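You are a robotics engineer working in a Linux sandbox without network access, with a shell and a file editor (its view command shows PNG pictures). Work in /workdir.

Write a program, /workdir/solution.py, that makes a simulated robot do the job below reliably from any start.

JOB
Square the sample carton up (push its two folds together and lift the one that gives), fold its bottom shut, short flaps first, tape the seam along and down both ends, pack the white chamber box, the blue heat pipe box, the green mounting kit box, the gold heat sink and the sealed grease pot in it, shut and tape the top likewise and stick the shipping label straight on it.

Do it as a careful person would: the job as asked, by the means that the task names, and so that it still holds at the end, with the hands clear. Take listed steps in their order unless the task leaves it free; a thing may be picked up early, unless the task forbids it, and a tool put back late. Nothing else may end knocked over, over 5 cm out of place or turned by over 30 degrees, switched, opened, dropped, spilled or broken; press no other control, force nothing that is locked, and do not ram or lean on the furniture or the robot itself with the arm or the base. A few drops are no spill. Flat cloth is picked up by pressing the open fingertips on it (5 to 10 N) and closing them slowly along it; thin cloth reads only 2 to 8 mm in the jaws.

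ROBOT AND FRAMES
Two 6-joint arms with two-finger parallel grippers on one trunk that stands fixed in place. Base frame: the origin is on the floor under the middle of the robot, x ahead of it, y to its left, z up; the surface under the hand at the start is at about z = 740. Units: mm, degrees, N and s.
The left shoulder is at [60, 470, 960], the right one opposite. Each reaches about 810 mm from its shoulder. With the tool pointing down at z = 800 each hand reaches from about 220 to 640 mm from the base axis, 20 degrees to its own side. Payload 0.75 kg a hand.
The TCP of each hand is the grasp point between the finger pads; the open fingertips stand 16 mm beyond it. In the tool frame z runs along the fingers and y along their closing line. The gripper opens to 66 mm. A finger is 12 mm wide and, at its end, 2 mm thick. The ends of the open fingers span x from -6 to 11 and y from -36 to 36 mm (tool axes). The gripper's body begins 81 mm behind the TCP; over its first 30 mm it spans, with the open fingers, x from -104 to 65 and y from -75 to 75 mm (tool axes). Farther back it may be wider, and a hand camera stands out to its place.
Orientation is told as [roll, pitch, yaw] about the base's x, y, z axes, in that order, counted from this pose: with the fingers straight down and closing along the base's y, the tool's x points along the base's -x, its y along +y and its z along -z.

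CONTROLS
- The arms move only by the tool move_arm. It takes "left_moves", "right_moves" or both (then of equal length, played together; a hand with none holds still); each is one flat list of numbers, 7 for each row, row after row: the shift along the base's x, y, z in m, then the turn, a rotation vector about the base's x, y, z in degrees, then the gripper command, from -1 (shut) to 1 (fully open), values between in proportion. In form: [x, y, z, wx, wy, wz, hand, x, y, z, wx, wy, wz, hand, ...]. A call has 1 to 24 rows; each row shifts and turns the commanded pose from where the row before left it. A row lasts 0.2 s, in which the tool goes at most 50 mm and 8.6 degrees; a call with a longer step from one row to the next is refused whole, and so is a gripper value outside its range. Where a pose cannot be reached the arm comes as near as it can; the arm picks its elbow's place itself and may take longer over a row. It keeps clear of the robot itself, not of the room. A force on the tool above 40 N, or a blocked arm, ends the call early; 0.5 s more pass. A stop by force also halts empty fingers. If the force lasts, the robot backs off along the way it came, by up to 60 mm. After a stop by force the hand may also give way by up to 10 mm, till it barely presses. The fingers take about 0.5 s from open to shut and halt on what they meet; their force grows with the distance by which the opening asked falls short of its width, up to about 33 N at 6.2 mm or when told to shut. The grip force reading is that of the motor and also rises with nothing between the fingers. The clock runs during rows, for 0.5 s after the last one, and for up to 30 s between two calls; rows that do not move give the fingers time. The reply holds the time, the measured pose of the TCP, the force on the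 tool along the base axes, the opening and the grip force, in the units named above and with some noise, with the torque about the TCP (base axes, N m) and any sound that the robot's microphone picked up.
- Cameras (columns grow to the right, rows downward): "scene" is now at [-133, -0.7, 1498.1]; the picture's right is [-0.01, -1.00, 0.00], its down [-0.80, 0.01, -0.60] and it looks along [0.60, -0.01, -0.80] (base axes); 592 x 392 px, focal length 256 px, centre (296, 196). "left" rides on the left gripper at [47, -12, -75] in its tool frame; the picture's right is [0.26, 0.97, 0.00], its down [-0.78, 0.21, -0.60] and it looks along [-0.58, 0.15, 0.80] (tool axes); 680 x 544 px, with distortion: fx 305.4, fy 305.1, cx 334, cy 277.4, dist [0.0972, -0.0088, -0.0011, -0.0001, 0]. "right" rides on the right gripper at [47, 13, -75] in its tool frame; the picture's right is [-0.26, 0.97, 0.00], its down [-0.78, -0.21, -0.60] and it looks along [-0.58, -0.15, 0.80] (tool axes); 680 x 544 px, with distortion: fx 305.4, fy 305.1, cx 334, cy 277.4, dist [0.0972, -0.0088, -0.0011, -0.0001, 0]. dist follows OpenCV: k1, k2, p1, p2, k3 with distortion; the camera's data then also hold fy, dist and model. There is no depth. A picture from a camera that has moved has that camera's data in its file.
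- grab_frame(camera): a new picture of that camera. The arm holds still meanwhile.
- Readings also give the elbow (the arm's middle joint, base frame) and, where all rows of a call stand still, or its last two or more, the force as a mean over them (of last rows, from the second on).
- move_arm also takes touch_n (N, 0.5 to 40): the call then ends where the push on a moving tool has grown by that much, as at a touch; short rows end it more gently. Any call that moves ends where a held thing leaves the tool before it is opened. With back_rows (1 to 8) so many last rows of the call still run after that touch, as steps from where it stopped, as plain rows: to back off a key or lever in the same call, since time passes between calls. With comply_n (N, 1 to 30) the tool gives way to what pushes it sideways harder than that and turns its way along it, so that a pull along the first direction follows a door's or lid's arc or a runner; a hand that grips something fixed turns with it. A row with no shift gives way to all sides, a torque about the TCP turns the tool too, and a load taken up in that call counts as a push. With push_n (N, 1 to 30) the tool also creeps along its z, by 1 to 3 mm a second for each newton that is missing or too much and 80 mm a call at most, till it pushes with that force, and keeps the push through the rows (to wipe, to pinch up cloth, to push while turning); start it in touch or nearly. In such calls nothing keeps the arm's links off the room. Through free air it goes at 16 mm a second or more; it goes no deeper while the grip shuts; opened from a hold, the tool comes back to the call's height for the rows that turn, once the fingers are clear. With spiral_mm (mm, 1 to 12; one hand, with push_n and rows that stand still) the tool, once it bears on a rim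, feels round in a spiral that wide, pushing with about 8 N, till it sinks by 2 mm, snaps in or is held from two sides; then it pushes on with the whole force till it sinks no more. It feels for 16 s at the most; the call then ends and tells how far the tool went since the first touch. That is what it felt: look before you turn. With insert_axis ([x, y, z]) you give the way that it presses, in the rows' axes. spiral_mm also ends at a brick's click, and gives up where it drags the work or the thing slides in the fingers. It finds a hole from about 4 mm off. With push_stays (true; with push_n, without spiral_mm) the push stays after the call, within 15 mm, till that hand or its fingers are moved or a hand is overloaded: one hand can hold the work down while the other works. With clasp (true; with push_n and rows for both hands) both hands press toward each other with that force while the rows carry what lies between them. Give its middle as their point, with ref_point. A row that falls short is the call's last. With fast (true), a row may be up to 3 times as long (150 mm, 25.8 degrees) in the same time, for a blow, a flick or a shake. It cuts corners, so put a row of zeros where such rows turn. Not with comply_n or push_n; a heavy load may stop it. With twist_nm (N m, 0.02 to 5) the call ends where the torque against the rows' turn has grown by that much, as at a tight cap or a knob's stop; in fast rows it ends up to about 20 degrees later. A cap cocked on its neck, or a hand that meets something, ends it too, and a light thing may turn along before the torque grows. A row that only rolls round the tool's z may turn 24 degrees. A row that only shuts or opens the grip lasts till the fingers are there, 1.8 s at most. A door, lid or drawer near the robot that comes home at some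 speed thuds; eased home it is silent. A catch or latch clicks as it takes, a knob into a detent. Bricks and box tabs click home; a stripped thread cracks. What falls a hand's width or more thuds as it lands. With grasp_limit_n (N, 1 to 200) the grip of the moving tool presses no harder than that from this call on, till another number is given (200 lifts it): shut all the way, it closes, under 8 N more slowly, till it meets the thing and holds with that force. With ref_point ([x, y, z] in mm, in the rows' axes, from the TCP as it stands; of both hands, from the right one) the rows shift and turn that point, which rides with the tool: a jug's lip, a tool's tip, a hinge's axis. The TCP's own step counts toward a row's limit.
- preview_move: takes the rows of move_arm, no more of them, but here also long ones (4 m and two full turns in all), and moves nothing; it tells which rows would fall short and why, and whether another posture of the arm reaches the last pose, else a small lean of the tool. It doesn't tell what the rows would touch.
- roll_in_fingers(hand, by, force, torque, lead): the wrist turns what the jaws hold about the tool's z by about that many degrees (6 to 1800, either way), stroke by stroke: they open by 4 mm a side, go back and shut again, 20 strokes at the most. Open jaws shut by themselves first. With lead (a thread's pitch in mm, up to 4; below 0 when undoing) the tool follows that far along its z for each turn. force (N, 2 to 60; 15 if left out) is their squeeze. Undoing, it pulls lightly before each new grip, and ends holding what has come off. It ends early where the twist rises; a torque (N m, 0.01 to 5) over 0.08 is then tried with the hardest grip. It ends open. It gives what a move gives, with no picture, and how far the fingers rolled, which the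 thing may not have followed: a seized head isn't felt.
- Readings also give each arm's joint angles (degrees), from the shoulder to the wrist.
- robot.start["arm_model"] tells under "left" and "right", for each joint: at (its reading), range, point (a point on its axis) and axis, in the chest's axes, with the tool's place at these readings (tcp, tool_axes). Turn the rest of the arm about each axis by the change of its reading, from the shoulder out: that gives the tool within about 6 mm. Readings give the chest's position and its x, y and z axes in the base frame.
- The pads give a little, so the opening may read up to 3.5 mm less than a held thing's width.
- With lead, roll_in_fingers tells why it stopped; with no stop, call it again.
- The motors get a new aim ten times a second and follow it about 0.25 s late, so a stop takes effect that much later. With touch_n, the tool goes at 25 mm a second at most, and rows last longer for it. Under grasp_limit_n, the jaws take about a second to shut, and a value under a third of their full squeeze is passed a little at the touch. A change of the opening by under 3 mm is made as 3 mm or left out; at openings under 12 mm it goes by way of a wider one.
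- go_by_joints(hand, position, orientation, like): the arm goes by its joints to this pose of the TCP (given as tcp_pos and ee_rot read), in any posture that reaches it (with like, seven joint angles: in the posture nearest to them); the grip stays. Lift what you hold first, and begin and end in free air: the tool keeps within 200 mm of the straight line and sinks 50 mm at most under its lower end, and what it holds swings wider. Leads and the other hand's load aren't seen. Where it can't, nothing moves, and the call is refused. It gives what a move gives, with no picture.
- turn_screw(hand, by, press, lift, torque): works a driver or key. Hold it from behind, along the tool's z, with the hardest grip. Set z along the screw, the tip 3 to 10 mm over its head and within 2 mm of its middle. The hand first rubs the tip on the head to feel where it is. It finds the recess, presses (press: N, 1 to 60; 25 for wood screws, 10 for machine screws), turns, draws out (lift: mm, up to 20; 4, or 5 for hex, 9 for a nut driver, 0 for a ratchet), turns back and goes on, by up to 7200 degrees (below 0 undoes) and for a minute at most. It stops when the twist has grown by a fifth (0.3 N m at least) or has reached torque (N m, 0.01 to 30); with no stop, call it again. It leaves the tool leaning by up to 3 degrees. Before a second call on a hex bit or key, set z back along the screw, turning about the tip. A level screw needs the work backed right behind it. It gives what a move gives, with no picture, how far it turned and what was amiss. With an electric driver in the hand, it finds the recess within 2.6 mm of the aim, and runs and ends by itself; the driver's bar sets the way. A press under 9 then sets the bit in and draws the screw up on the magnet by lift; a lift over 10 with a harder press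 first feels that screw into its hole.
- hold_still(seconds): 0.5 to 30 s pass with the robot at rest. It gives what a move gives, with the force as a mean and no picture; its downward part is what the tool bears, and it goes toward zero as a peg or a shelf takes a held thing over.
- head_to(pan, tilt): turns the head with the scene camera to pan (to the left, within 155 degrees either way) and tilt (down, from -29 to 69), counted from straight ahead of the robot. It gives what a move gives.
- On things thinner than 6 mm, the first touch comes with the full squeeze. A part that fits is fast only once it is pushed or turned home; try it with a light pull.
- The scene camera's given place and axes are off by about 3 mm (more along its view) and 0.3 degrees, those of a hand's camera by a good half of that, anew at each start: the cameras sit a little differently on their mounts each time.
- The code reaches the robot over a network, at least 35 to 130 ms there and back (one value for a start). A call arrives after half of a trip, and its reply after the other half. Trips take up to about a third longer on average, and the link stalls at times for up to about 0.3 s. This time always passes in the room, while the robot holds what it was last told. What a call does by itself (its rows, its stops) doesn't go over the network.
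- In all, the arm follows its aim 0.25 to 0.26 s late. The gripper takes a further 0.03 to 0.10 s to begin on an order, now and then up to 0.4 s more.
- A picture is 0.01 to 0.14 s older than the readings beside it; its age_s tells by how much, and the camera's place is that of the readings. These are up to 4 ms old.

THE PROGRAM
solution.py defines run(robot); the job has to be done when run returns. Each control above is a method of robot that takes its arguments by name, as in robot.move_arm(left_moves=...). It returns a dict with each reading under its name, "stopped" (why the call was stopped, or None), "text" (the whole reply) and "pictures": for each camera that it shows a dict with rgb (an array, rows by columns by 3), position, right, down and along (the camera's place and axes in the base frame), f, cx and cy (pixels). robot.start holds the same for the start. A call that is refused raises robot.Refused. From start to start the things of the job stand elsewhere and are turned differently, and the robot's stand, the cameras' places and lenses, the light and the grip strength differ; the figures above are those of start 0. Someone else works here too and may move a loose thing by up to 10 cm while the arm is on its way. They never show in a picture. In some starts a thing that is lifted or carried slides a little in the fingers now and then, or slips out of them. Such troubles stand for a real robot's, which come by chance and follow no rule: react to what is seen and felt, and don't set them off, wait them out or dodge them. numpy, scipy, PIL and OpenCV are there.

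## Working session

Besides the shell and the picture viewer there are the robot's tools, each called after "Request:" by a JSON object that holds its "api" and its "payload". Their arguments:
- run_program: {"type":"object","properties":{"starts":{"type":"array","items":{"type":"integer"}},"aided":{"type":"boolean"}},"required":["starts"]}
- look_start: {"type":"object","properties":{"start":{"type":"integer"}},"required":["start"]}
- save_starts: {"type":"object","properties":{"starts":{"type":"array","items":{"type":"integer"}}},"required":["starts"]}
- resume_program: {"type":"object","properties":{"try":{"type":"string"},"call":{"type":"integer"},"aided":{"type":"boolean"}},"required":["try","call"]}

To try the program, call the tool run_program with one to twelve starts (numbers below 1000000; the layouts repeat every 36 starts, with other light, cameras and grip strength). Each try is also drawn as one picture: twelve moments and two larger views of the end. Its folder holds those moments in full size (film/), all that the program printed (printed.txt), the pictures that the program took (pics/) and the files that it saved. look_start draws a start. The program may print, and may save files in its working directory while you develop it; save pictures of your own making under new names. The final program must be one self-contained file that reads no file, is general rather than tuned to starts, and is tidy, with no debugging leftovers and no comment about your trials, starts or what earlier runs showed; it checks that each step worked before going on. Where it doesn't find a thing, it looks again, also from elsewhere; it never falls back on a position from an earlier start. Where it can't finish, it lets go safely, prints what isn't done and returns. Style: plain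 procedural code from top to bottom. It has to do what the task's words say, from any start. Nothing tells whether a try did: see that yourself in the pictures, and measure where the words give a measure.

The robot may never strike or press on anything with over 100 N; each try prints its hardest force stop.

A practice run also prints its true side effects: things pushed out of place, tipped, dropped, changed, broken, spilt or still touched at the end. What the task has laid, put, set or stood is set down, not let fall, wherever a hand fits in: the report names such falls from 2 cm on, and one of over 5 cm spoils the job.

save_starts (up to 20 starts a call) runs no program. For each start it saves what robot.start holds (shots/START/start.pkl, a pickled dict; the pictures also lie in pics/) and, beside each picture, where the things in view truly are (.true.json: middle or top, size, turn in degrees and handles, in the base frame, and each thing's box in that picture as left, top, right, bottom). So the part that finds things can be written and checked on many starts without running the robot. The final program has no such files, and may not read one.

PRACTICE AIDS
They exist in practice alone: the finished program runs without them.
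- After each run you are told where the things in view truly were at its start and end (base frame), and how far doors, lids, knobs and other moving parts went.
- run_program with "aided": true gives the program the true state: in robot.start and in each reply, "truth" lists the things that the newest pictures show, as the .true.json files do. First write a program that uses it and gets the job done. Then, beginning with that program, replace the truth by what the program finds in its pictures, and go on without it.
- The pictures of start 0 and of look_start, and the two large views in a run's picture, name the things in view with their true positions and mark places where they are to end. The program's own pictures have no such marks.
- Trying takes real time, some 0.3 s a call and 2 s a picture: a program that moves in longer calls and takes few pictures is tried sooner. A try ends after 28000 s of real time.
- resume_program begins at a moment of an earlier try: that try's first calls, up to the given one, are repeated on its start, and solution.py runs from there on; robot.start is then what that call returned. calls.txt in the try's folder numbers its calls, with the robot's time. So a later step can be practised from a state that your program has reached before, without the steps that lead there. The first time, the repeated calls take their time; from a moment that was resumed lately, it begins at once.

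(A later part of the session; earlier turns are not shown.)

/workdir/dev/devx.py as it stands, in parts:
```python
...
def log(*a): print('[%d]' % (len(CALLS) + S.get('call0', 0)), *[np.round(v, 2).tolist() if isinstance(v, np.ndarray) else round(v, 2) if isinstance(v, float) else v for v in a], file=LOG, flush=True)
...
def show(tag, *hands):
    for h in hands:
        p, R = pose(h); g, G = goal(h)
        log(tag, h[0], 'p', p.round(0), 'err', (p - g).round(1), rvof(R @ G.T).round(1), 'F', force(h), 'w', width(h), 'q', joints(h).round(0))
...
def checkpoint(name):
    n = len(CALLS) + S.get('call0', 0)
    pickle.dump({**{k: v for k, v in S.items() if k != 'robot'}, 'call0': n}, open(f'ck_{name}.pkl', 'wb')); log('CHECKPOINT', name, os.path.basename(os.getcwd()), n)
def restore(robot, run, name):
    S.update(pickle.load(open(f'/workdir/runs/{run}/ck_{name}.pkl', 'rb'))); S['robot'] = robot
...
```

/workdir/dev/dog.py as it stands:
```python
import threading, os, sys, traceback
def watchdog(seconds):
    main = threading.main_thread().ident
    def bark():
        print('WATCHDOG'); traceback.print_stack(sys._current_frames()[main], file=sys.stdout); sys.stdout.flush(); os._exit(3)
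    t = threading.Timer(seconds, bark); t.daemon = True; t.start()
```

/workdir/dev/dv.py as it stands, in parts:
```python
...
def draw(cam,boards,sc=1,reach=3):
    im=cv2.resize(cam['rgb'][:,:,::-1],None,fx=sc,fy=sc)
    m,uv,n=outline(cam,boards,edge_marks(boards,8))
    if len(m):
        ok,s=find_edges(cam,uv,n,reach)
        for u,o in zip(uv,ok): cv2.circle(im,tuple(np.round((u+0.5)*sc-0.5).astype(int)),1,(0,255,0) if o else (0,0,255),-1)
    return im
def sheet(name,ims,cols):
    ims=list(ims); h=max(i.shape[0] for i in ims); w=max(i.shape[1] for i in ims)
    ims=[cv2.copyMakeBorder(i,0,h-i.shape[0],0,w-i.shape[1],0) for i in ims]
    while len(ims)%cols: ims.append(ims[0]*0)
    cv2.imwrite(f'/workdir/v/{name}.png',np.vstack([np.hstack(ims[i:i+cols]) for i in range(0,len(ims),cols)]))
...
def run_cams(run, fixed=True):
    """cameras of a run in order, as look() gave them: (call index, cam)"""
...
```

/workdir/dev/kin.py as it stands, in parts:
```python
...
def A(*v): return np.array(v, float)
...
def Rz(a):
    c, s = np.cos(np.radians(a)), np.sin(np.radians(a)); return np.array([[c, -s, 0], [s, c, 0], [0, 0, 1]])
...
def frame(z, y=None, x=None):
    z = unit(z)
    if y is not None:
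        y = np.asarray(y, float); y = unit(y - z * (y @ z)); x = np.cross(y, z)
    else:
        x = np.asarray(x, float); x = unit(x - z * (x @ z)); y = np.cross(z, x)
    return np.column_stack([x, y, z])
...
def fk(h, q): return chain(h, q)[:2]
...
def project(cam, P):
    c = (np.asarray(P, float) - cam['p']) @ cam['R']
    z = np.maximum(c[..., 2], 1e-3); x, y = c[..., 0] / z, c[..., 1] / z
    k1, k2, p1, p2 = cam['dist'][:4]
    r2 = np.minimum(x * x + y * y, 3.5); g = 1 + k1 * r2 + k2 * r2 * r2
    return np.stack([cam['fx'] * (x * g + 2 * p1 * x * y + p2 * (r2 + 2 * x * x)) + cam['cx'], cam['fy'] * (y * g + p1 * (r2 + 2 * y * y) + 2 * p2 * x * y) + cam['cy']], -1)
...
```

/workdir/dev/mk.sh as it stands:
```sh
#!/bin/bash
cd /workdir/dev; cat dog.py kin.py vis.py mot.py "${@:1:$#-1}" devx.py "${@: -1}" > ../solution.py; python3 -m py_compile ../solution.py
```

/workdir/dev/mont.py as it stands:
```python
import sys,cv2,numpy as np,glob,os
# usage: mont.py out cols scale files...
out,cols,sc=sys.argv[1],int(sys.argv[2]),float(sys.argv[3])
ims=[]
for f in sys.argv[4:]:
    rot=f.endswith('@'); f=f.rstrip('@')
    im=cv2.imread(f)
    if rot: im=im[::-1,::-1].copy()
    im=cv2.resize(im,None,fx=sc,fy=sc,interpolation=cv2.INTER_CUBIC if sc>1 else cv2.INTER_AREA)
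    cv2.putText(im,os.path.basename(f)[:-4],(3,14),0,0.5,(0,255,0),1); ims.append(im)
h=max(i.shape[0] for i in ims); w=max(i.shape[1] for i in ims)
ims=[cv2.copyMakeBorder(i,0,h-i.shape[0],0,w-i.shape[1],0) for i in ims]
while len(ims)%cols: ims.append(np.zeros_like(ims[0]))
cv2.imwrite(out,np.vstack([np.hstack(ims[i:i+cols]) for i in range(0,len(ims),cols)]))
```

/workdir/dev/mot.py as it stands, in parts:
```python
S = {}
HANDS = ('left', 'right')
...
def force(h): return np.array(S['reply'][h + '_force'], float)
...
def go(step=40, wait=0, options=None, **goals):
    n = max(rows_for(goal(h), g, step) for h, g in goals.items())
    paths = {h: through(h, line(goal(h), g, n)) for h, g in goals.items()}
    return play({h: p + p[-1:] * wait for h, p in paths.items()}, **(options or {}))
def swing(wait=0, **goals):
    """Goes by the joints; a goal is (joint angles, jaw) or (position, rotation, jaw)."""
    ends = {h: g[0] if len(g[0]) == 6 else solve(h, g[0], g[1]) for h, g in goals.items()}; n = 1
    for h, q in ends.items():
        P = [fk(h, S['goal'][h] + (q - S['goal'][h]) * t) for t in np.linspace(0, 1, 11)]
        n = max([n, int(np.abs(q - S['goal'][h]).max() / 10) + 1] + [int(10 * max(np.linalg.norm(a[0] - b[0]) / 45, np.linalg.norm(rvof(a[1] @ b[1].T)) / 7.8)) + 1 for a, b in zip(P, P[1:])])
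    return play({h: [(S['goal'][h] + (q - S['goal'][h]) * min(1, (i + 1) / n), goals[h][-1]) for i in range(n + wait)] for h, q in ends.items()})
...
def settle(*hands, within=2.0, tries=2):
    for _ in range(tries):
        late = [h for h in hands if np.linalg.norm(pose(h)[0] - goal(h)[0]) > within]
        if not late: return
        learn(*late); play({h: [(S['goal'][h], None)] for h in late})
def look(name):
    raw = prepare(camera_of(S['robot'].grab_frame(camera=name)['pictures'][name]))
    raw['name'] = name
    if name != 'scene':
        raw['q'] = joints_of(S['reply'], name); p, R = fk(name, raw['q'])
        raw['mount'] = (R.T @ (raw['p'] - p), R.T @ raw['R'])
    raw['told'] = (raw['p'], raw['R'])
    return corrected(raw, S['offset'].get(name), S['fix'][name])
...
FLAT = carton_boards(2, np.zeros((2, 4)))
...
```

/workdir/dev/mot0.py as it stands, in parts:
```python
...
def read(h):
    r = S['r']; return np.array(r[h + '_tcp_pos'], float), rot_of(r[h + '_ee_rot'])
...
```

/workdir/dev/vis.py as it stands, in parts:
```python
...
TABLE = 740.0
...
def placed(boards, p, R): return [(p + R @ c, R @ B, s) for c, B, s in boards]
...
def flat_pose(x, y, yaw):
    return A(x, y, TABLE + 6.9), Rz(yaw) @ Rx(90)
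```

```bash
cd /workdir/runs; for s in 0 36; do echo == $s; cut -c1-330 007_start$s/log.txt | grep -v "carton (" ; done; for s in 1 5 72 108; do grep -A6 calibrated 007_start$s/log.txt | cut -c1-420 | head -$([ $s = 1 ] && echo 6 || echo 1); done
```

```text
== 0
[2] parked l p [322.0, 376.0, 1064.0] err [0.0, 1.5, 0.1] [-0.2, -0.0, -0.3] F [7.1, -2.9, 4.8] w 65.9 q [-20.0, -25.0, 115.0, -0.0, 75.0, -19.0]
[2] parked r p [322.0, -375.0, 1062.0] err [-0.3, -0.3, -1.9] [0.2, -0.1, 0.1] F [6.1, 2.6, 4.2] w 65.9 q [20.0, -25.0, 116.0, 0.0, 74.0, 20.0]
[3] flat [433.47, -110.45, -72.48]
[26] calibrated [425.54, -113.15, -71.76] 1223 1464 0.17 [0.6, 0.09, -0.11, -0.96, 1.94, 0.23] [1.14, -0.24, -0.15, -1.91, 1.3, -0.24] [0.22, 0.47, -0.02, -0.02, 0.01, 0.01, 0.63, -0.42, -0.02, 0.01, -0.01, -0.02, 1.46, 2.45, -3.56, -0.2, 0.05, -0.25] [0.71, 0.5, 0.78, 0.03, 0.05, 0.07]
[26] CHECKPOINT cal 007_start0 26
[27] above l p [355.0, 95.0, 826.0] err [-1.8, -0.2, -2.5] [-0.1, 0.3, -0.3] F [-6.3, 6.6, 3.1] w 50.0 q [-47.0, 24.0, 108.0, -23.0, 27.0, 44.0]
[27] above r p [489.0, -303.0, 848.0] err [1.2, -1.1, 1.6] [0.2, -0.2, -0.4] F [-7.0, -0.8, 2.5] w 65.9 q [7.0, 34.0, 90.0, 37.0, 69.0, -29.0]
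[29] settled l p [357.0, 94.0, 828.0] err [0.5, -1.1, -0.7] [-0.0, 0.1, 0.2] F [-6.0, 6.5, -0.7] w 50.0 q [-47.0, 24.0, 108.0, -23.0, 27.0, 42.0]
[29] settled r p [489.0, -302.0, 846.0] err [1.7, -0.8, 0.2] [0.2, -0.3, -0.4] F [-9.5, -0.4, 1.6] w 65.9 q [7.0, 34.0, 89.0, 37.0, 69.0, -29.0]
[30] down l p [357.0, 96.0, 760.0] err [-0.2, 0.4, 1.8] [0.6, -0.1, 0.1] F [-5.2, 6.5, 4.5] w 50.0 q [-48.0, 33.0, 108.0, -32.0, 18.0, 53.0]
[30] down r p [487.0, -301.0, 784.0] err [-0.3, 0.2, 8.1] [-0.3, 1.0, -1.7] F [-23.0, -3.3, 18.5] w 65.9 q [7.0, 41.0, 90.0, 39.0, 63.0, -32.0]
[34] pushed l p [360.0, 87.0, 761.0] err [-0.6, 3.1, 2.2] [0.6, 0.1, -0.4] F [-10.4, 15.2, 7.9] w 50.0 q [-48.0, 34.0, 106.0, -30.0, 20.0, 51.0]
[34] pushed r p [485.0, -288.0, 782.0] err [4.7, -8.0, 6.2] [-0.3, -0.9, -1.0] F [10.0, -7.3, -0.9] w 65.9 q [9.0, 41.0, 92.0, 40.0, 60.0, -33.0]
[36] theta 15 l p [360.0, 87.0, 761.0] err [-0.5, 3.1, 2.2] [0.6, 0.1, -0.6] F [-10.1, 14.6, 10.0] w 50.2 q [-48.0, 34.0, 106.0, -30.0, 20.0, 51.0]
[36] theta 15 r p [481.0, -288.0, 807.0] err [2.4, -13.9, -2.1] [-0.8, -0.5, -0.8] F [13.1, -8.2, -5.7] w 65.9 q [9.0, 37.0, 92.0, 39.0, 62.0, -30.0]
[38] theta 40 l p [361.0, 92.0, 760.0] err [1.1, 7.2, 2.1] [0.8, 0.4, 0.6] F [0.2, 5.8, 2.9] w 50.0 q [-47.0, 34.0, 109.0, -41.0, 17.0, 62.0]
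[38] theta 40 r p [484.0, -273.0, 869.0] err [16.6, -32.2, 2.2] [-2.0, -2.0, -1.9] F [5.5, -20.8, -1.6] w 66.1 q [12.0, 30.0, 90.0, 36.0, 66.0, -22.0]
[40] STOP stopped in row 8 (right hand): the arm was blocked (hand on something outside); the commanded pose is now the measured one
[40] theta 70 l p [363.0, 95.0, 760.0] err [-0.1, 0.1, -0.1] [-0.1, 0.0, -0.0] F [-1.9, 3.2, 3.9] w 50.0 q [-45.0, 34.0, 113.0, -81.0, 14.0, 102.0]
[40] theta 70 r p [489.0, -258.0, 912.0] err [0.3, 0.8, 0.2] [-0.0, -0.1, 0.1] F [4.3, 0.9, 1.5] w 65.9 q [13.0, 26.0, 88.0, 35.0, 68.0, -14.0]
[42] TEXT stops so far: 1
[42] theta 90 l p [363.0, 85.0, 761.0] err [3.6, -2.2, 5.0] [-0.5, -0.7, -0.2] F [0.4, -0.6, 11.4] w 50.2 q [-45.0, 35.0, 115.0, -114.0, 18.0, 136.0]
[42] theta 90 r p [427.0, -120.0, 921.0] err [0.1, -1.3, -6.2] [-0.3, 0.4, -0.1] F [-9.1, -4.8, 0.9] w 65.9 q [31.0, 28.0, 84.0, 38.0, 65.0, -3.0]
[44] TEXT stops so far: 1
[46] TEXT stops so far: 1
[49] TEXT stops so far: 1
[50] CHECKPOINT sq 007_start0 50
== 36
[2] parked l p [321.0, 376.0, 1064.0] err [-0.9, 1.0, -0.3] [-0.5, -0.1, -0.3] F [7.0, -3.4, 5.1] w 66.1 q [-19.0, -25.0, 115.0, -1.0, 75.0, -19.0]
[2] parked r p [321.0, -375.0, 1062.0] err [-1.0, -0.1, -2.3] [0.3, -0.0, 0.2] F [7.6, 3.5, 4.6] w 66.1 q [20.0, -25.0, 116.0, 0.0, 75.0, 20.0]
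[3] flat [437.69, -116.17, -72.15]
[26] calibrated [425.99, -112.51, -71.89] 1092 1378 0.18 [0.61, 0.02, -0.01, -1.2, 1.96, 0.23] [1.0, -0.04, -0.16, -1.98, 1.19, -0.26] [-0.32, 0.61, -0.22, -0.01, -0.03, -0.01, -0.06, 0.3, 0.78, -0.09, -0.03, -0.02, -0.41, 3.42, -7.92, -0.26, -0.16, 0.02] [0.71, 0.52, 1.11, 0.07, 0.06, 0.05]
[26] CHECKPOINT cal 007_start36 26
[27] ['sample carton', 'white chamber box', 'sample carton inside', 'blue heat pipe box', 'green mounting kit box', 'gold heat sink', 'sealed grease pot', 'shipping label', 'red tape gun', 'sample carton back bottom flap', 'sample carton back wall', 'label feeder', 'sample carton back top flap']
[27] {'name': 'red tape gun', 'centre': [369.0, -481.0, 769.0], 'size': [307.0, 125.0, 58.0], 'yaw': 10.0, 'tilt': 0, 'foot_top_z': [740.0, 798.0], 'handles': [[280.0, -514.0, 769.0]]}
[30] over {'name': 'red tape gun', 'centre': [369.0, -481.0, 769.0], 'size': [307.0, 125.0, 58.0], 'yaw': 10.0, 'tilt': 0, 'foot_top_z': [740.0, 798.0], 'handles': [[280.0, -514.0, 769.0]]}
[30] over r p [327.0, -506.0, 879.0] err [-0.2, -0.6, -0.2] [0.1, -0.1, -0.2] F [0.4, -0.4, 4.2] w 50.1 q [-8.0, -5.0, 133.0, 0.0, 52.0, -18.0]
[31] at r p [326.0, -505.0, 764.0] err [-1.2, 0.1, -0.9] [-0.1, -0.1, -0.3] F [1.5, -0.5, 4.7] w 50.1 q [-8.0, 15.0, 139.0, -0.0, 26.0, -17.0]
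[32] at {'name': 'red tape gun', 'centre': [369.0, -481.0, 769.0], 'size': [307.0, 125.0, 58.0], 'yaw': 10.0, 'tilt': 0, 'foot_top_z': [740.0, 798.0], 'handles': [[280.0, -514.0, 769.0]]}
[33] gripped r p [326.0, -505.0, 764.0] err [-1.5, 0.2, -1.1] [-0.1, -0.1, -0.3] F [-0.1, 0.9, 5.9] w 21.6 q [-8.0, 15.0, 139.0, -0.0, 26.0, -17.0]
[34] gripped {'name': 'red tape gun', 'centre': [369.0, -482.0, 769.0], 'size': [307.0, 125.0, 58.0], 'yaw': 10.0, 'tilt': 0, 'foot_top_z': [740.0, 798.0], 'handles': [[280.0, -515.0, 769.0]]}
[35] lifted r p [328.0, -506.0, 888.0] err [0.3, -0.4, -1.2] [-0.2, -0.2, -0.2] F [2.8, 0.2, -12.2] w 21.6 q [-8.0, -6.0, 132.0, -0.0, 54.0, -17.0]
[37] lifted {'name': 'red tape gun', 'centre': [373.0, -482.0, 870.0], 'size': [307.0, 125.0, 58.0], 'yaw': 9.0, 'tilt': 26, 'foot_top_z': [776.0, 964.0], 'handles': [[293.0, -512.0, 911.0]]}
[40] hang r p [476.0, -151.0, 992.0] err [0.3, -2.1, -7.3] [-1.6, 1.2, 0.5] F [0.4, -1.1, 0.0] w 21.6 q [16.0, 30.0, 99.0, 99.0, 77.0, 31.0]
[42] hang r p [476.0, -148.0, 996.0] err [1.1, 0.3, -3.9] [0.1, 0.7, -0.3] F [4.8, 1.5, -3.0] w 21.6 q [16.0, 30.0, 100.0, 101.0, 77.0, 29.0]
[45] hang carton None {'left t': 0.0, 'left wall': 2.0, 'front t': 0.0, 'left b': 0.0, 'front b': 0.0, 'back wall': 178.0, 'back t': 0.0, 'back b': 0.0}
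[45] hang {'name': 'red tape gun', 'centre': [514.0, -132.0, 958.0], 'size': [307.0, 125.0, 58.0], 'yaw': 57.0, 'tilt': 116, 'foot_top_z': [796.0, 1120.0], 'handles': [[470.0, -175.0, 1031.0]]}
[46] press r p [474.0, -148.0, 950.0] err [-1.1, 0.6, 6.3] [1.0, -1.0, 0.1] F [-9.2, -3.4, 0.8] w 21.6 q [16.0, 37.0, 100.0, 103.0, 80.0, 21.0]
[48] press carton None {'left t': 0.0, 'left wall': 2.0, 'front t': 0.0, 'back wall': 178.0, 'left b': 0.0, 'back t': 0.0, 'front b': 0.0, 'back b': 0.0}
[48] press {'name': 'red tape gun', 'centre': [513.0, -131.0, 914.0], 'size': [307.0, 125.0, 58.0], 'yaw': 56.0, 'tilt': 116, 'foot_top_z': [753.0, 1076.0], 'handles': [[467.0, -175.0, 985.0]]}
[49] roll r p [431.0, -146.0, 949.0] err [-4.5, 3.0, 4.9] [0.7, -0.6, 0.9] F [10.3, 2.3, -10.6] w 21.6 q [18.0, 32.0, 110.0, 104.0, 80.0, 16.0]
[51] roll carton None {'left t': 0.0, 'left wall': 2.0, 'front t': 0.0, 'back wall': 178.0, 'left b': 0.0, 'back b': 0.0, 'front b': 0.0, 'back t': 0.0}
[51] roll {'name': 'red tape gun', 'centre': [469.0, -128.0, 912.0], 'size': [307.0, 125.0, 58.0], 'yaw': 57.0, 'tilt': 116, 'foot_top_z': [751.0, 1074.0], 'handles': [[424.0, -173.0, 983.0]]}
[52] roll r p [372.0, -146.0, 950.0] err [-3.8, 2.5, 6.6] [1.0, -0.8, 0.4] F [9.1, 2.3, -12.4] w 21.6 q [22.0, 26.0, 124.0, 109.0, 80.0, 8.0]
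[54] roll carton None {'left t': 0.0, 'left wall': 2.0, 'front t': 0.0, 'left b': 0.0, 'back b': 0.0, 'back wall': 178.0, 'front b': 0.0, 'back t': 0.0}
[54] roll {'name': 'red tape gun', 'centre': [410.0, -128.0, 915.0], 'size': [307.0, 125.0, 58.0], 'yaw': 57.0, 'tilt': 116, 'foot_top_z': [754.0, 1076.0], 'handles': [[365.0, -173.0, 986.0]]}
[55] roll r p [331.0, -146.0, 951.0] err [-4.7, 2.5, 7.7] [1.1, -0.7, 0.6] F [7.4, 2.4, -11.6] w 21.6 q [24.0, 22.0, 132.0, 112.0, 81.0, 4.0]
[57] roll carton None {'left t': 0.0, 'left wall': 2.0, 'front t': 0.0, 'left b': 0.0, 'back b': 0.0, 'front b': 0.0, 'back wall': 178.0, 'back t': 0.0}
[57] roll {'name': 'red tape gun', 'centre': [370.0, -128.0, 916.0], 'size': [307.0, 125.0, 58.0], 'yaw': 57.0, 'tilt': 116, 'foot_top_z': [755.0, 1077.0], 'handles': [[324.0, -173.0, 987.0]]}
[57] CHECKPOINT rolled 007_start36 57
[58] cut r p [429.0, -148.0, 941.0] err [-3.6, 1.0, 6.9] [0.6, -1.7, 0.1] F [-7.0, -2.4, 0.4] w 21.6 q [18.0, 33.0, 111.0, 105.0, 80.0, 43.0]
[59] cut carton None {'left t': 0.0, 'left wall': 2.0, 'front t': 0.0, 'back wall': 178.0, 'left b': 0.0, 'back b': 0.0, 'back t': 0.0, 'front b': 0.0}
[59] cut {'name': 'red tape gun', 'centre': [447.0, -130.0, 894.0], 'size': [307.0, 125.0, 58.0], 'yaw': 105.0, 'tilt': 118, 'foot_top_z': [737.0, 1050.0], 'handles': [[442.0, -175.0, 978.0]]}
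[60] cut r p [486.0, -148.0, 908.0] err [-3.5, 0.5, 7.2] [0.5, -2.3, -0.3] F [-9.5, -2.3, 1.5] w 21.6 q [16.0, 44.0, 97.0, 103.0, 80.0, 66.0]
[61] cut carton None {'left t': 0.0, 'left wall': 2.0, 'back t': 0.0, 'back wall': 178.0, 'front t': 0.0, 'left b': 0.0, 'back b': 0.0, 'front b': 0.0}
[61] cut {'name': 'red tape gun', 'centre': [487.0, -131.0, 860.0], 'size': [307.0, 125.0, 58.0], 'yaw': 131.0, 'tilt': 115, 'foot_top_z': [699.0, 1020.0], 'handles': [[510.0, -175.0, 940.0]]}
[62] cut r p [509.0, -147.0, 889.0] err [-3.1, 1.8, 12.2] [1.0, -2.1, -0.4] F [-7.1, -1.3, 3.4] w 21.6 q [15.0, 49.0, 89.0, 103.0, 80.0, 78.0]
[63] cut carton None {'back t': 0.0, 'back wall': 178.0, 'left t': 0.0, 'left wall': 2.0, 'front t': 0.0, 'left b': 0.0, 'back b': 0.0, 'front b': 0.0}
[63] cut {'name': 'red tape gun', 'centre': [501.0, -130.0, 843.0], 'size': [307.0, 125.0, 58.0], 'yaw': 139.0, 'tilt': 113, 'foot_top_z': [688.0, 998.0], 'handles': [[539.0, -175.0, 918.0]]}
[64] away r p [487.0, -146.0, 937.0] err [-5.5, 2.8, 4.2] [-0.1, -2.0, -0.3] F [10.5, 2.8, -11.8] w 21.6 q [16.0, 39.0, 97.0, 102.0, 79.0, 81.0]
[67] away carton None {'left t': 0.0, 'left wall': 2.0, 'front t': 0.0, 'back t': 0.2, 'back wall': 178.0, 'left b': 0.0, 'front b': -0.0, 'back b': 0.0}
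[67] away {'name': 'red tape gun', 'centre': [479.0, -129.0, 890.0], 'size': [307.0, 125.0, 58.0], 'yaw': 140.0, 'tilt': 112, 'foot_top_z': [735.0, 1046.0], 'handles': [[517.0, -173.0, 966.0]]}
[27] calibrated [282.31, -81.21, -90.26] 734 1368 0.11 [0.26, 0.32, -0.22, -1.41, 0.38, 0.85] [0.44, 0.12, 0.07, -2.68, 1.53, -1.8] [0.19, -0.59, 0.06, 0.08, 0.0, 0.0, 0.12, -0.3, 0.14, 0.02, 0.02, 0.01, 2.02, 2.65, 0.36, -0.42, 0.34, 0.08] [0.76, 0.58, 0.63, 0.07, 0.05, 0.06]
[27] CHECKPOINT cal 007_start1 27
[28] [396.2, -303.9, 946.0] [-0.5, 0.9, 0.3] 55.2
[29] [396.5, -303.1, 945.7] 56.4
[30] [396.7, -303.0, 945.8] 57.2
[31] [398.2, -302.1, 957.6] 58.0
[27] calibrated [367.6, -87.75, -97.02] 1001 1329 0.14 [0.16, 0.02, -0.27, -1.24, 0.11, 0.63] [-0.13, -0.15, -0.1, -1.04, 0.93, -2.33] [-0.57, -0.17, -0.26, -0.01, -0.0, 0.01, -0.17, 0.31, -0.38, -0.03, -0.02, -0.02, -0.65, 1.86, -2.28, -0.02, -0.07, 0.05] [0.48, 0.37, 0.73, 0.07, 0.07, 0.07]
[26] calibrated [425.5, -112.45, -71.78] 1165 1431 0.18 [0.57, 0.08, 0.0, -1.14, 2.03, 0.19] [1.04, -0.32, -0.14, -1.94, 1.38, -0.16] [-0.33, 0.58, -0.47, 0.02, 0.0, 0.01, 0.01, 0.08, 0.1, -0.06, -0.04, -0.03, 1.14, 3.71, -4.67, -0.35, 0.06, -0.1] [0.7, 0.64, 0.9, 0.06, 0.06, 0.05]
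[26] calibrated [425.36, -114.08, -71.86] 1036 1412 0.16 [0.53, 0.01, 0.01, -1.08, 1.9, 0.27] [1.08, -0.15, -0.05, -1.9, 1.13, -0.36] [-0.62, 0.58, -0.37, -0.01, -0.03, -0.01, 0.69, 0.14, 0.71, -0.05, 0.01, -0.01, 0.3, 2.7, 0.6, -0.25, -0.18, -0.15] [1.25, 0.68, 1.06, 0.07, 0.06, 0.09]
```

View /workdir/runs/007_start0/film.png

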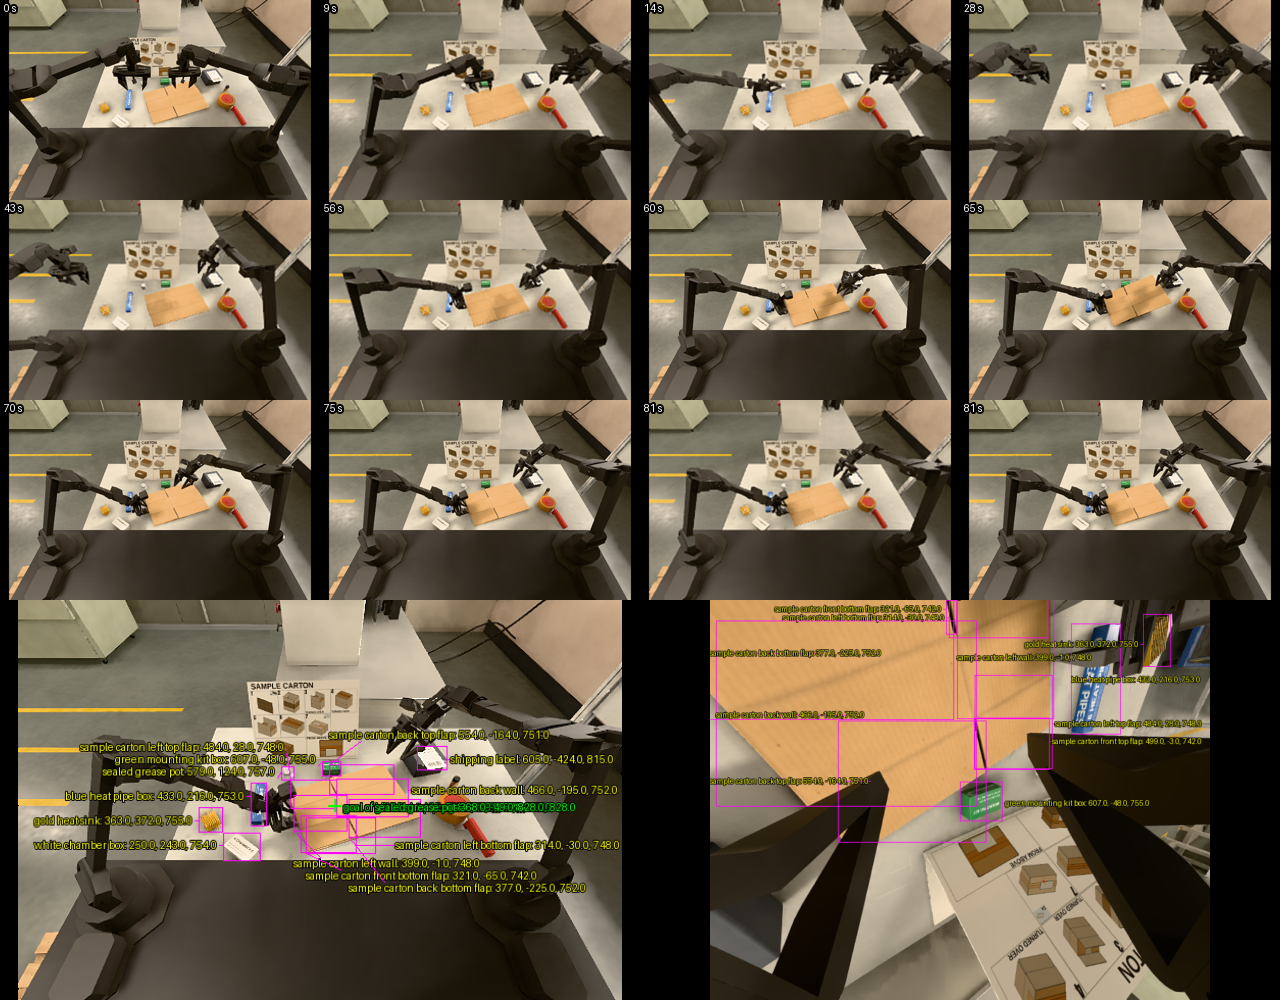

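```bash
cd /workdir/runs; ls 007_start0/pics/*.png | tail -14 | xargs -n1 basename | tr '\n' ' '; echo; ls 007_start36/pics/*.png | tail -26 | xargs -n1 basename | tr '\n' ' '; cd 007_start0/pics; F=($(ls *.png | tail -13)); python3 /workdir/dev/mont.py /workdir/v/a.png 3 0.9 ${F[0]} ${F[1]} ${F[3]}; cd ../../007_start36/pics;  F=($(ls *left.png | tail -9));  python3 /workdir/dev/mont.py /workdir/v/m.png 3 0.8 ${F[0]} ${F[1]} ${F[4]} ${F[5]} ${F[7]} ${F[8]}
```

```text
029_right.png 031_right.png 039_right.png 040_left.png 041_scene.png 043_right.png 045_scene.png 047_scene.png 049_scene.png 051_scene.png 053_scene.png 055_right.png 056_scene.png 059_scene.png 
025_right.png 029_right.png 031_right.png 034_scene.png 037_right.png 039_right.png 042_right.png 044_right.png 045_scene.png 053_left.png 054_right.png 055_scene.png 057_left.png 058_right.png 060_left.png 061_right.png 064_left.png 065_right.png 067_left.png 068_right.png 070_left.png 073_left.png 075_left.png 077_left.png 078_right.png 079_scene.png 
```

View /workdir/v/a.png

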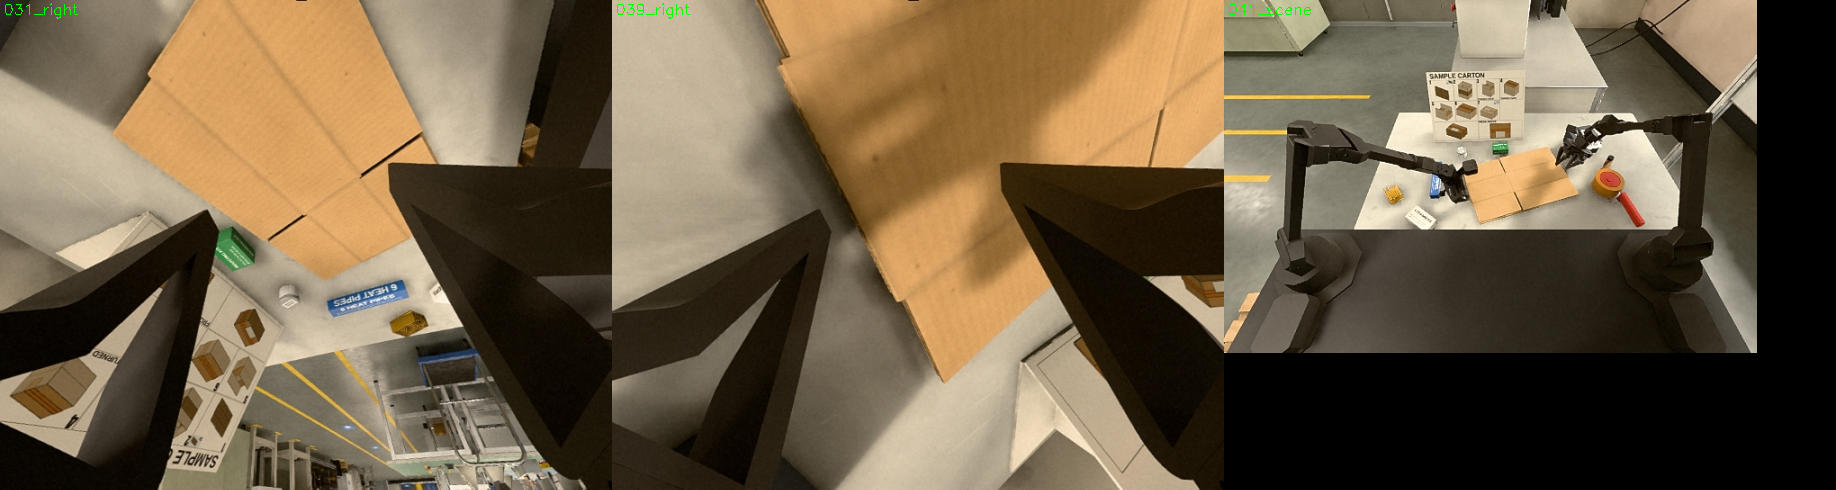

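View /workdir/v/m.png

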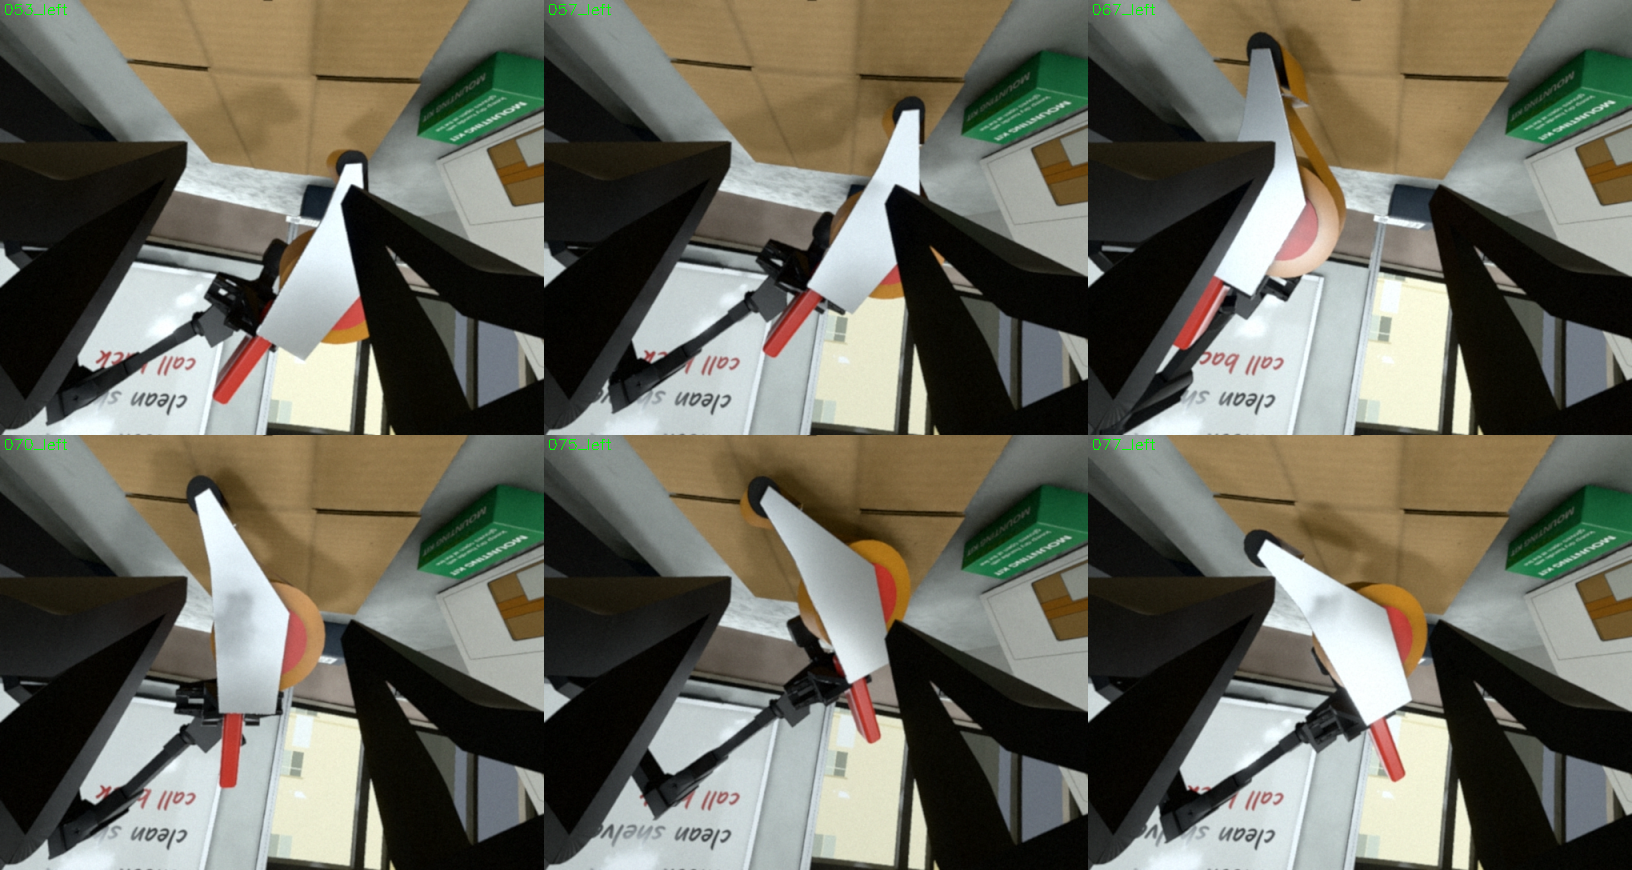

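```bash
cd /workdir/dev
cat > t.py <<'E'
exec(open('/workdir/dev/dv.py').read())
cams=run_cams('007_start0'); ims=[]
for c in cams[11:15]:
    if c['name']=='scene': continue
    h=c['name']; r=c['reply']; p,R=fk(h,c['q']+c['state']['offset'][h]); w=r[h+'_width']/2
    sc=2; im=cv2.resize(c['rgb'][:,:,::-1],None,fx=sc,fy=sc,interpolation=cv2.INTER_CUBIC); im=(255*(im/255.)**0.6).astype(np.uint8)
    for s in (-1,1):
        for x,y,z,col in ((-6,0,16,(0,0,255)),(6,0,16,(0,255,0)),(11,0,16,(255,0,0)),(6,0,0,(0,255,255)),(6,0,-16,(255,0,255)),(11,3,16,(255,255,0))):
            u=project(c,p+R@A(x,s*(w+y),z)); cv2.circle(im,tuple(np.round(u*sc).astype(int)),2,col,-1)
    T=c['truth']['sample carton']
    im2=draw(c,placed(FLAT,*flat_pose(425.54,-113.15,-71.76)),sc)
    ims.append(im[200:760,300:1060]); print(h,p,p+R@A(0,-w,16),p+R@A(0,w,16))
sheet('a',ims,3)
E
python3 t.py; grep -v "carton (" ../runs/007_start108/log.txt | cut -c1-200 | sed -n 8,16p
```

```text
right [ 487.33 -301.34  784.36] [ 491.8  -318.57  752.35] [ 477.12 -266.65  790.18]
left [356.68  96.33 760.11] [335.08  82.23 745.42] [382.56  97.92 745.65]
right [ 485.24 -288.15  782.04] [ 491.09 -305.35  750.23] [ 474.36 -253.6   787.44]
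[27] settled l p [356.0, 95.0, 830.0] err [-1.0, 0.1, 1.1] [-0.2, 0.6, 0.2] F [-5.3, 5.7, 2.9] w 50.0 q [-47.0, 24.0, 108.0, -23.0, 28.0, 43.0]
[27] settled r p [490.0, -309.0, 850.0] err [0.4, -0.3, -0.2] [0.1, -0.0, -0.1] F [-10.1, 1.3, 2.8] w 65.9 q [2.0, 38.0, 88.0, 47.0, 77.0, -37.0]
[28] STOP stopped in row 6 (right hand): the force on the tool passed its limit at 46 N (the readings are from after the stop); the commanded pose is now the measured one
[28] down l p [351.0, 98.0, 763.0] err [0.1, -0.5, -0.3] [-0.0, -0.0, 0.0] F [4.7, -5.2, -6.8] w 50.0 q [-48.0, 33.0, 109.0, -32.0, 20.0, 53.0]
[28] down r p [494.0, -307.0, 813.0] err [0.2, 0.4, 0.0] [-0.0, 0.0, -0.0] F [1.4, 0.3, 6.5] w 65.9 q [2.0, 43.0, 87.0, 49.0, 74.0, -38.0]
[32] STOP stopped in row 7 (right hand): the force on the tool passed its limit at 54 N (the readings are from after the stop); the commanded pose is now the measured one
[32] pushed l p [359.0, 85.0, 766.0] err [-0.1, 0.0, -0.7] [-0.1, 0.0, 0.1] F [3.6, -4.8, -1.5] w 50.0 q [-48.0, 34.0, 106.0, -30.0, 20.0, 51.0]
[32] pushed r p [496.0, -306.0, 812.0] err [0.3, -0.1, -0.2] [-0.0, 0.0, -0.1] F [-7.3, -0.5, 4.1] w 65.9 q [2.0, 42.0, 88.0, 50.0, 72.0, -38.0]
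[34] TEXT stops so far: 2, the hardest at 54 N
```

View /workdir/v/a.png

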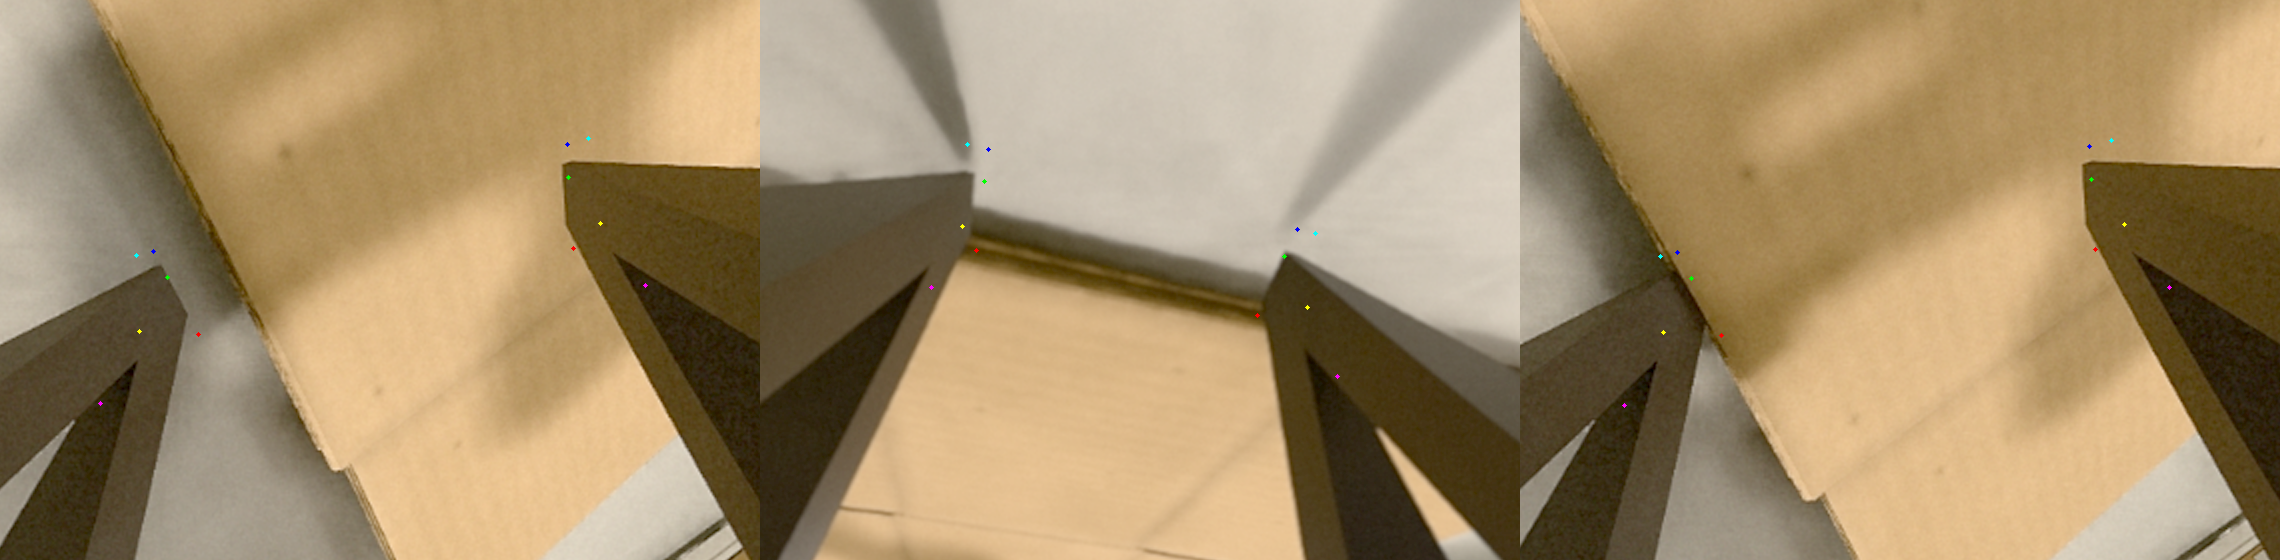

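```bash
cd /workdir/dev; cat > e5.py <<'E'
WATCH = 900
UP = A(0, 0, 1)
def ang(): 
    T = S['truth']; return [T[n]['now'] if n in T else None for n in ('sample carton left wall',)], [T[n]['centre'] if n in T else None for n in ('sample carton left wall', 'sample carton back wall')]
def main(robot):
    restore(robot, '007_start0', 'cal'); flat = S['flat']; look('scene')
    e = Rz(flat[2]) @ A(1, 0, 0); a = np.cross(UP, e); c = A(flat[0], flat[1], TABLE)
    def hand(s, out, z, tilt=15):
        R = frame(-s * e * np.sin(np.radians(tilt)) - UP * np.cos(np.radians(tilt)), x=s * e)
        return c + s * (205 + out) * e + z * UP - R @ A(-3, 0, 16), R, 50
    swing(wait=1, right=hand(1, 12, 70), left=hand(-1, 12, 70)); settle(*HANDS)
    for zr, zl in ((10, 3), (12.5, 3), (7.5, 3), (10, 5.5), (12.5, 0), (10, 0)):
        go(step=15, wait=1, right=hand(1, 14, zr + 15), left=hand(-1, 14, zl + 15)); settle(*HANDS, within=1)
        go(step=8, wait=1, right=hand(1, 12, zr), left=hand(-1, 12, zl)); log('TRIAL', zr, zl); show('down', *HANDS)
        go(step=6, right=hand(1, -9, zr), left=hand(-1, -9, zl)); show('touch', *HANDS); look('right'); look('left'); look('scene')
        go(step=6, right=hand(1, -14, zr + 22), left=hand(-1, -14, zl)); log('lift', ang(), force('right'), force('left'))
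        for d in (22, 28, 34):
            ok = go(step=4, wait=2, right=hand(1, -d, zr + 22), left=hand(-1, -d, zl)); log('push', d, ang(), force('right'), force('left'))
            if not ok: break
        show('end', *HANDS); look('scene'); log(ang())
        if (ang()[0][0] or 0) > 4: checkpoint('gave'); return
        go(step=8, right=hand(1, -9, zr), left=hand(-1, -9, zl)); go(step=8, right=hand(1, 14, zr), left=hand(-1, 14, zl))
E
./mk.sh e5.py
```

```text
(no output)
```

Request:
{"api": "resume_program", "payload": {"try": "007_start0", "call": 26, "aided": true}}

```text
start 0: the program ran to its end; ended at 141 s after 89 calls; force stops 1, the hardest at 40 N; side effects: sample carton back is still touched; picture: runs/008_start0/film.png
truly, at the start (base frame, mm): sample carton middle [404.0, -34.0, 742.0], turned -72.0 degrees; white chamber box middle [250.0, 243.0, 754.0], turned -126.0 degrees; sample carton inside top [362.0, -47.0, 828.0], turned -72.0 degrees; blue heat pipe box middle [433.0, 216.0, 753.0], turned -177.0 degrees; green mounting kit box middle [607.0, -48.0, 755.0], turned -88.0 degrees; gold heat sink middle [363.0, 372.0, 755.0], turned -146.0 degrees; sealed grease pot middle [579.0, 124.0, 757.0], turned -157.0 degrees; shipping label middle [605.0, -424.0, 815.0], turned -77.0 degrees; sample carton front bottom flap middle [315.0, -62.0, 742.0], turned to 0.0 degrees (shut 90.0, open 0.0); sample carton back bottom flap middle [367.0, -224.0, 752.0], turned to 0.0 degrees (shut 90.0, open 0.0); sample carton left bottom flap middle [308.0, -28.0, 749.0], turned to 0.0 degrees (shut 90.0, open 0.0); sample carton back wall middle [456.0, -195.0, 752.0], turned to 178.0 degrees (shut 90.0, open 0.0);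 sample carton left wall middle [394.0, 0.0, 749.0], turned to 2.0 degrees (shut 90.0, open 0.0); sample carton front top flap middle [494.0, -5.0, 742.0], turned to 0.0 degrees (shut 90.0, open 0.0); sample carton left top flap middle [479.0, 27.0, 749.0], turned to 0.0 degrees (shut 90.0, open 0.0); sample carton back top flap middle [546.0, -167.0, 752.0], turned to 0.0 degrees (shut 90.0, open 0.0)
truly, at the end (base frame, mm): sample carton middle [449.0, -104.0, 746.0], turned -73.0 degrees; white chamber box middle [250.0, 243.0, 754.0], turned -126.0 degrees; sample carton inside top [407.0, -121.0, 833.0], turned -73.0 degrees; blue heat pipe box middle [433.0, 216.0, 753.0], turned -177.0 degrees; green mounting kit box middle [607.0, -48.0, 755.0], turned -87.0 degrees; gold heat sink middle [363.0, 372.0, 755.0], turned -146.0 degrees; sealed grease pot middle [579.0, 124.0, 757.0], turned -157.0 degrees; shipping label middle [605.0, -424.0, 815.0], turned -77.0 degrees; sample carton back wall middle [499.0, -267.0, 750.0], turned to 178.0 degrees (shut 90.0, open 0.0); sample carton back bottom flap middle [409.0, -295.0, 750.0], turned to 0.0 degrees (shut 90.0, open 0.0); sample carton back top flap middle [589.0, -239.0, 750.0], turned to 0.1 degrees (shut 90.0, open 0.0); label feeder middle [631.0, -418.0, 777.0], turned -77.0 degrees; sample carton left wall middle [438.0, -71.0, 754.0], turned to 2.0 degrees (shut 90.0, open 0.0); red tape gun middle [369.0, -488.0, 769.0], turned 9.0 degrees; sample carton left bottom flap middle [352.0, -98.0, 754.0], turned to 0.1 degrees (shut 90.0, open 0.0); sample carton left top flap middle [524.0, -45.0, 754.0], turned to 0.1 degrees (shut 90.0, open 0.0)
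truly, parts that move: sample carton front bottom flap turns from 90 (shut) to 0 (open) degrees: 0 at the start, 0 to 0 on the way, -0 at the end; sample carton back bottom flap turns from 90 (shut) to 0 (open) degrees: 0 at the start, 0 to 0.1 on the way, 0 at the end; sample carton left bottom flap turns from 90 (shut) to 0 (open) degrees: 0 at the start, 0 to 0.1 on the way, 0.1 at the end; sample carton back wall turns from 90 (shut) to 0 (open) degrees: 178 at the start, 170.3 to 178 on the way, 178 at the end; sample carton left wall turns from 90 (shut) to 0 (open) degrees: 2 at the start, 2 to 9.7 on the way, 2 at the end; sample carton front top flap turns from 90 (shut) to 0 (open) degrees: 0 at the start, 0 to 0.2 on the way, 0.1 at the end; sample carton left top flap turns from 90 (shut) to 0 (open) degrees: 0 at the start, 0 to 0.1 on the way, 0.1 at the end; sample carton back top flap turns from 90 (shut) to 0 (open) degrees: 0 at the start, 0 to 0.1 on the way, 0.1 at the end
```

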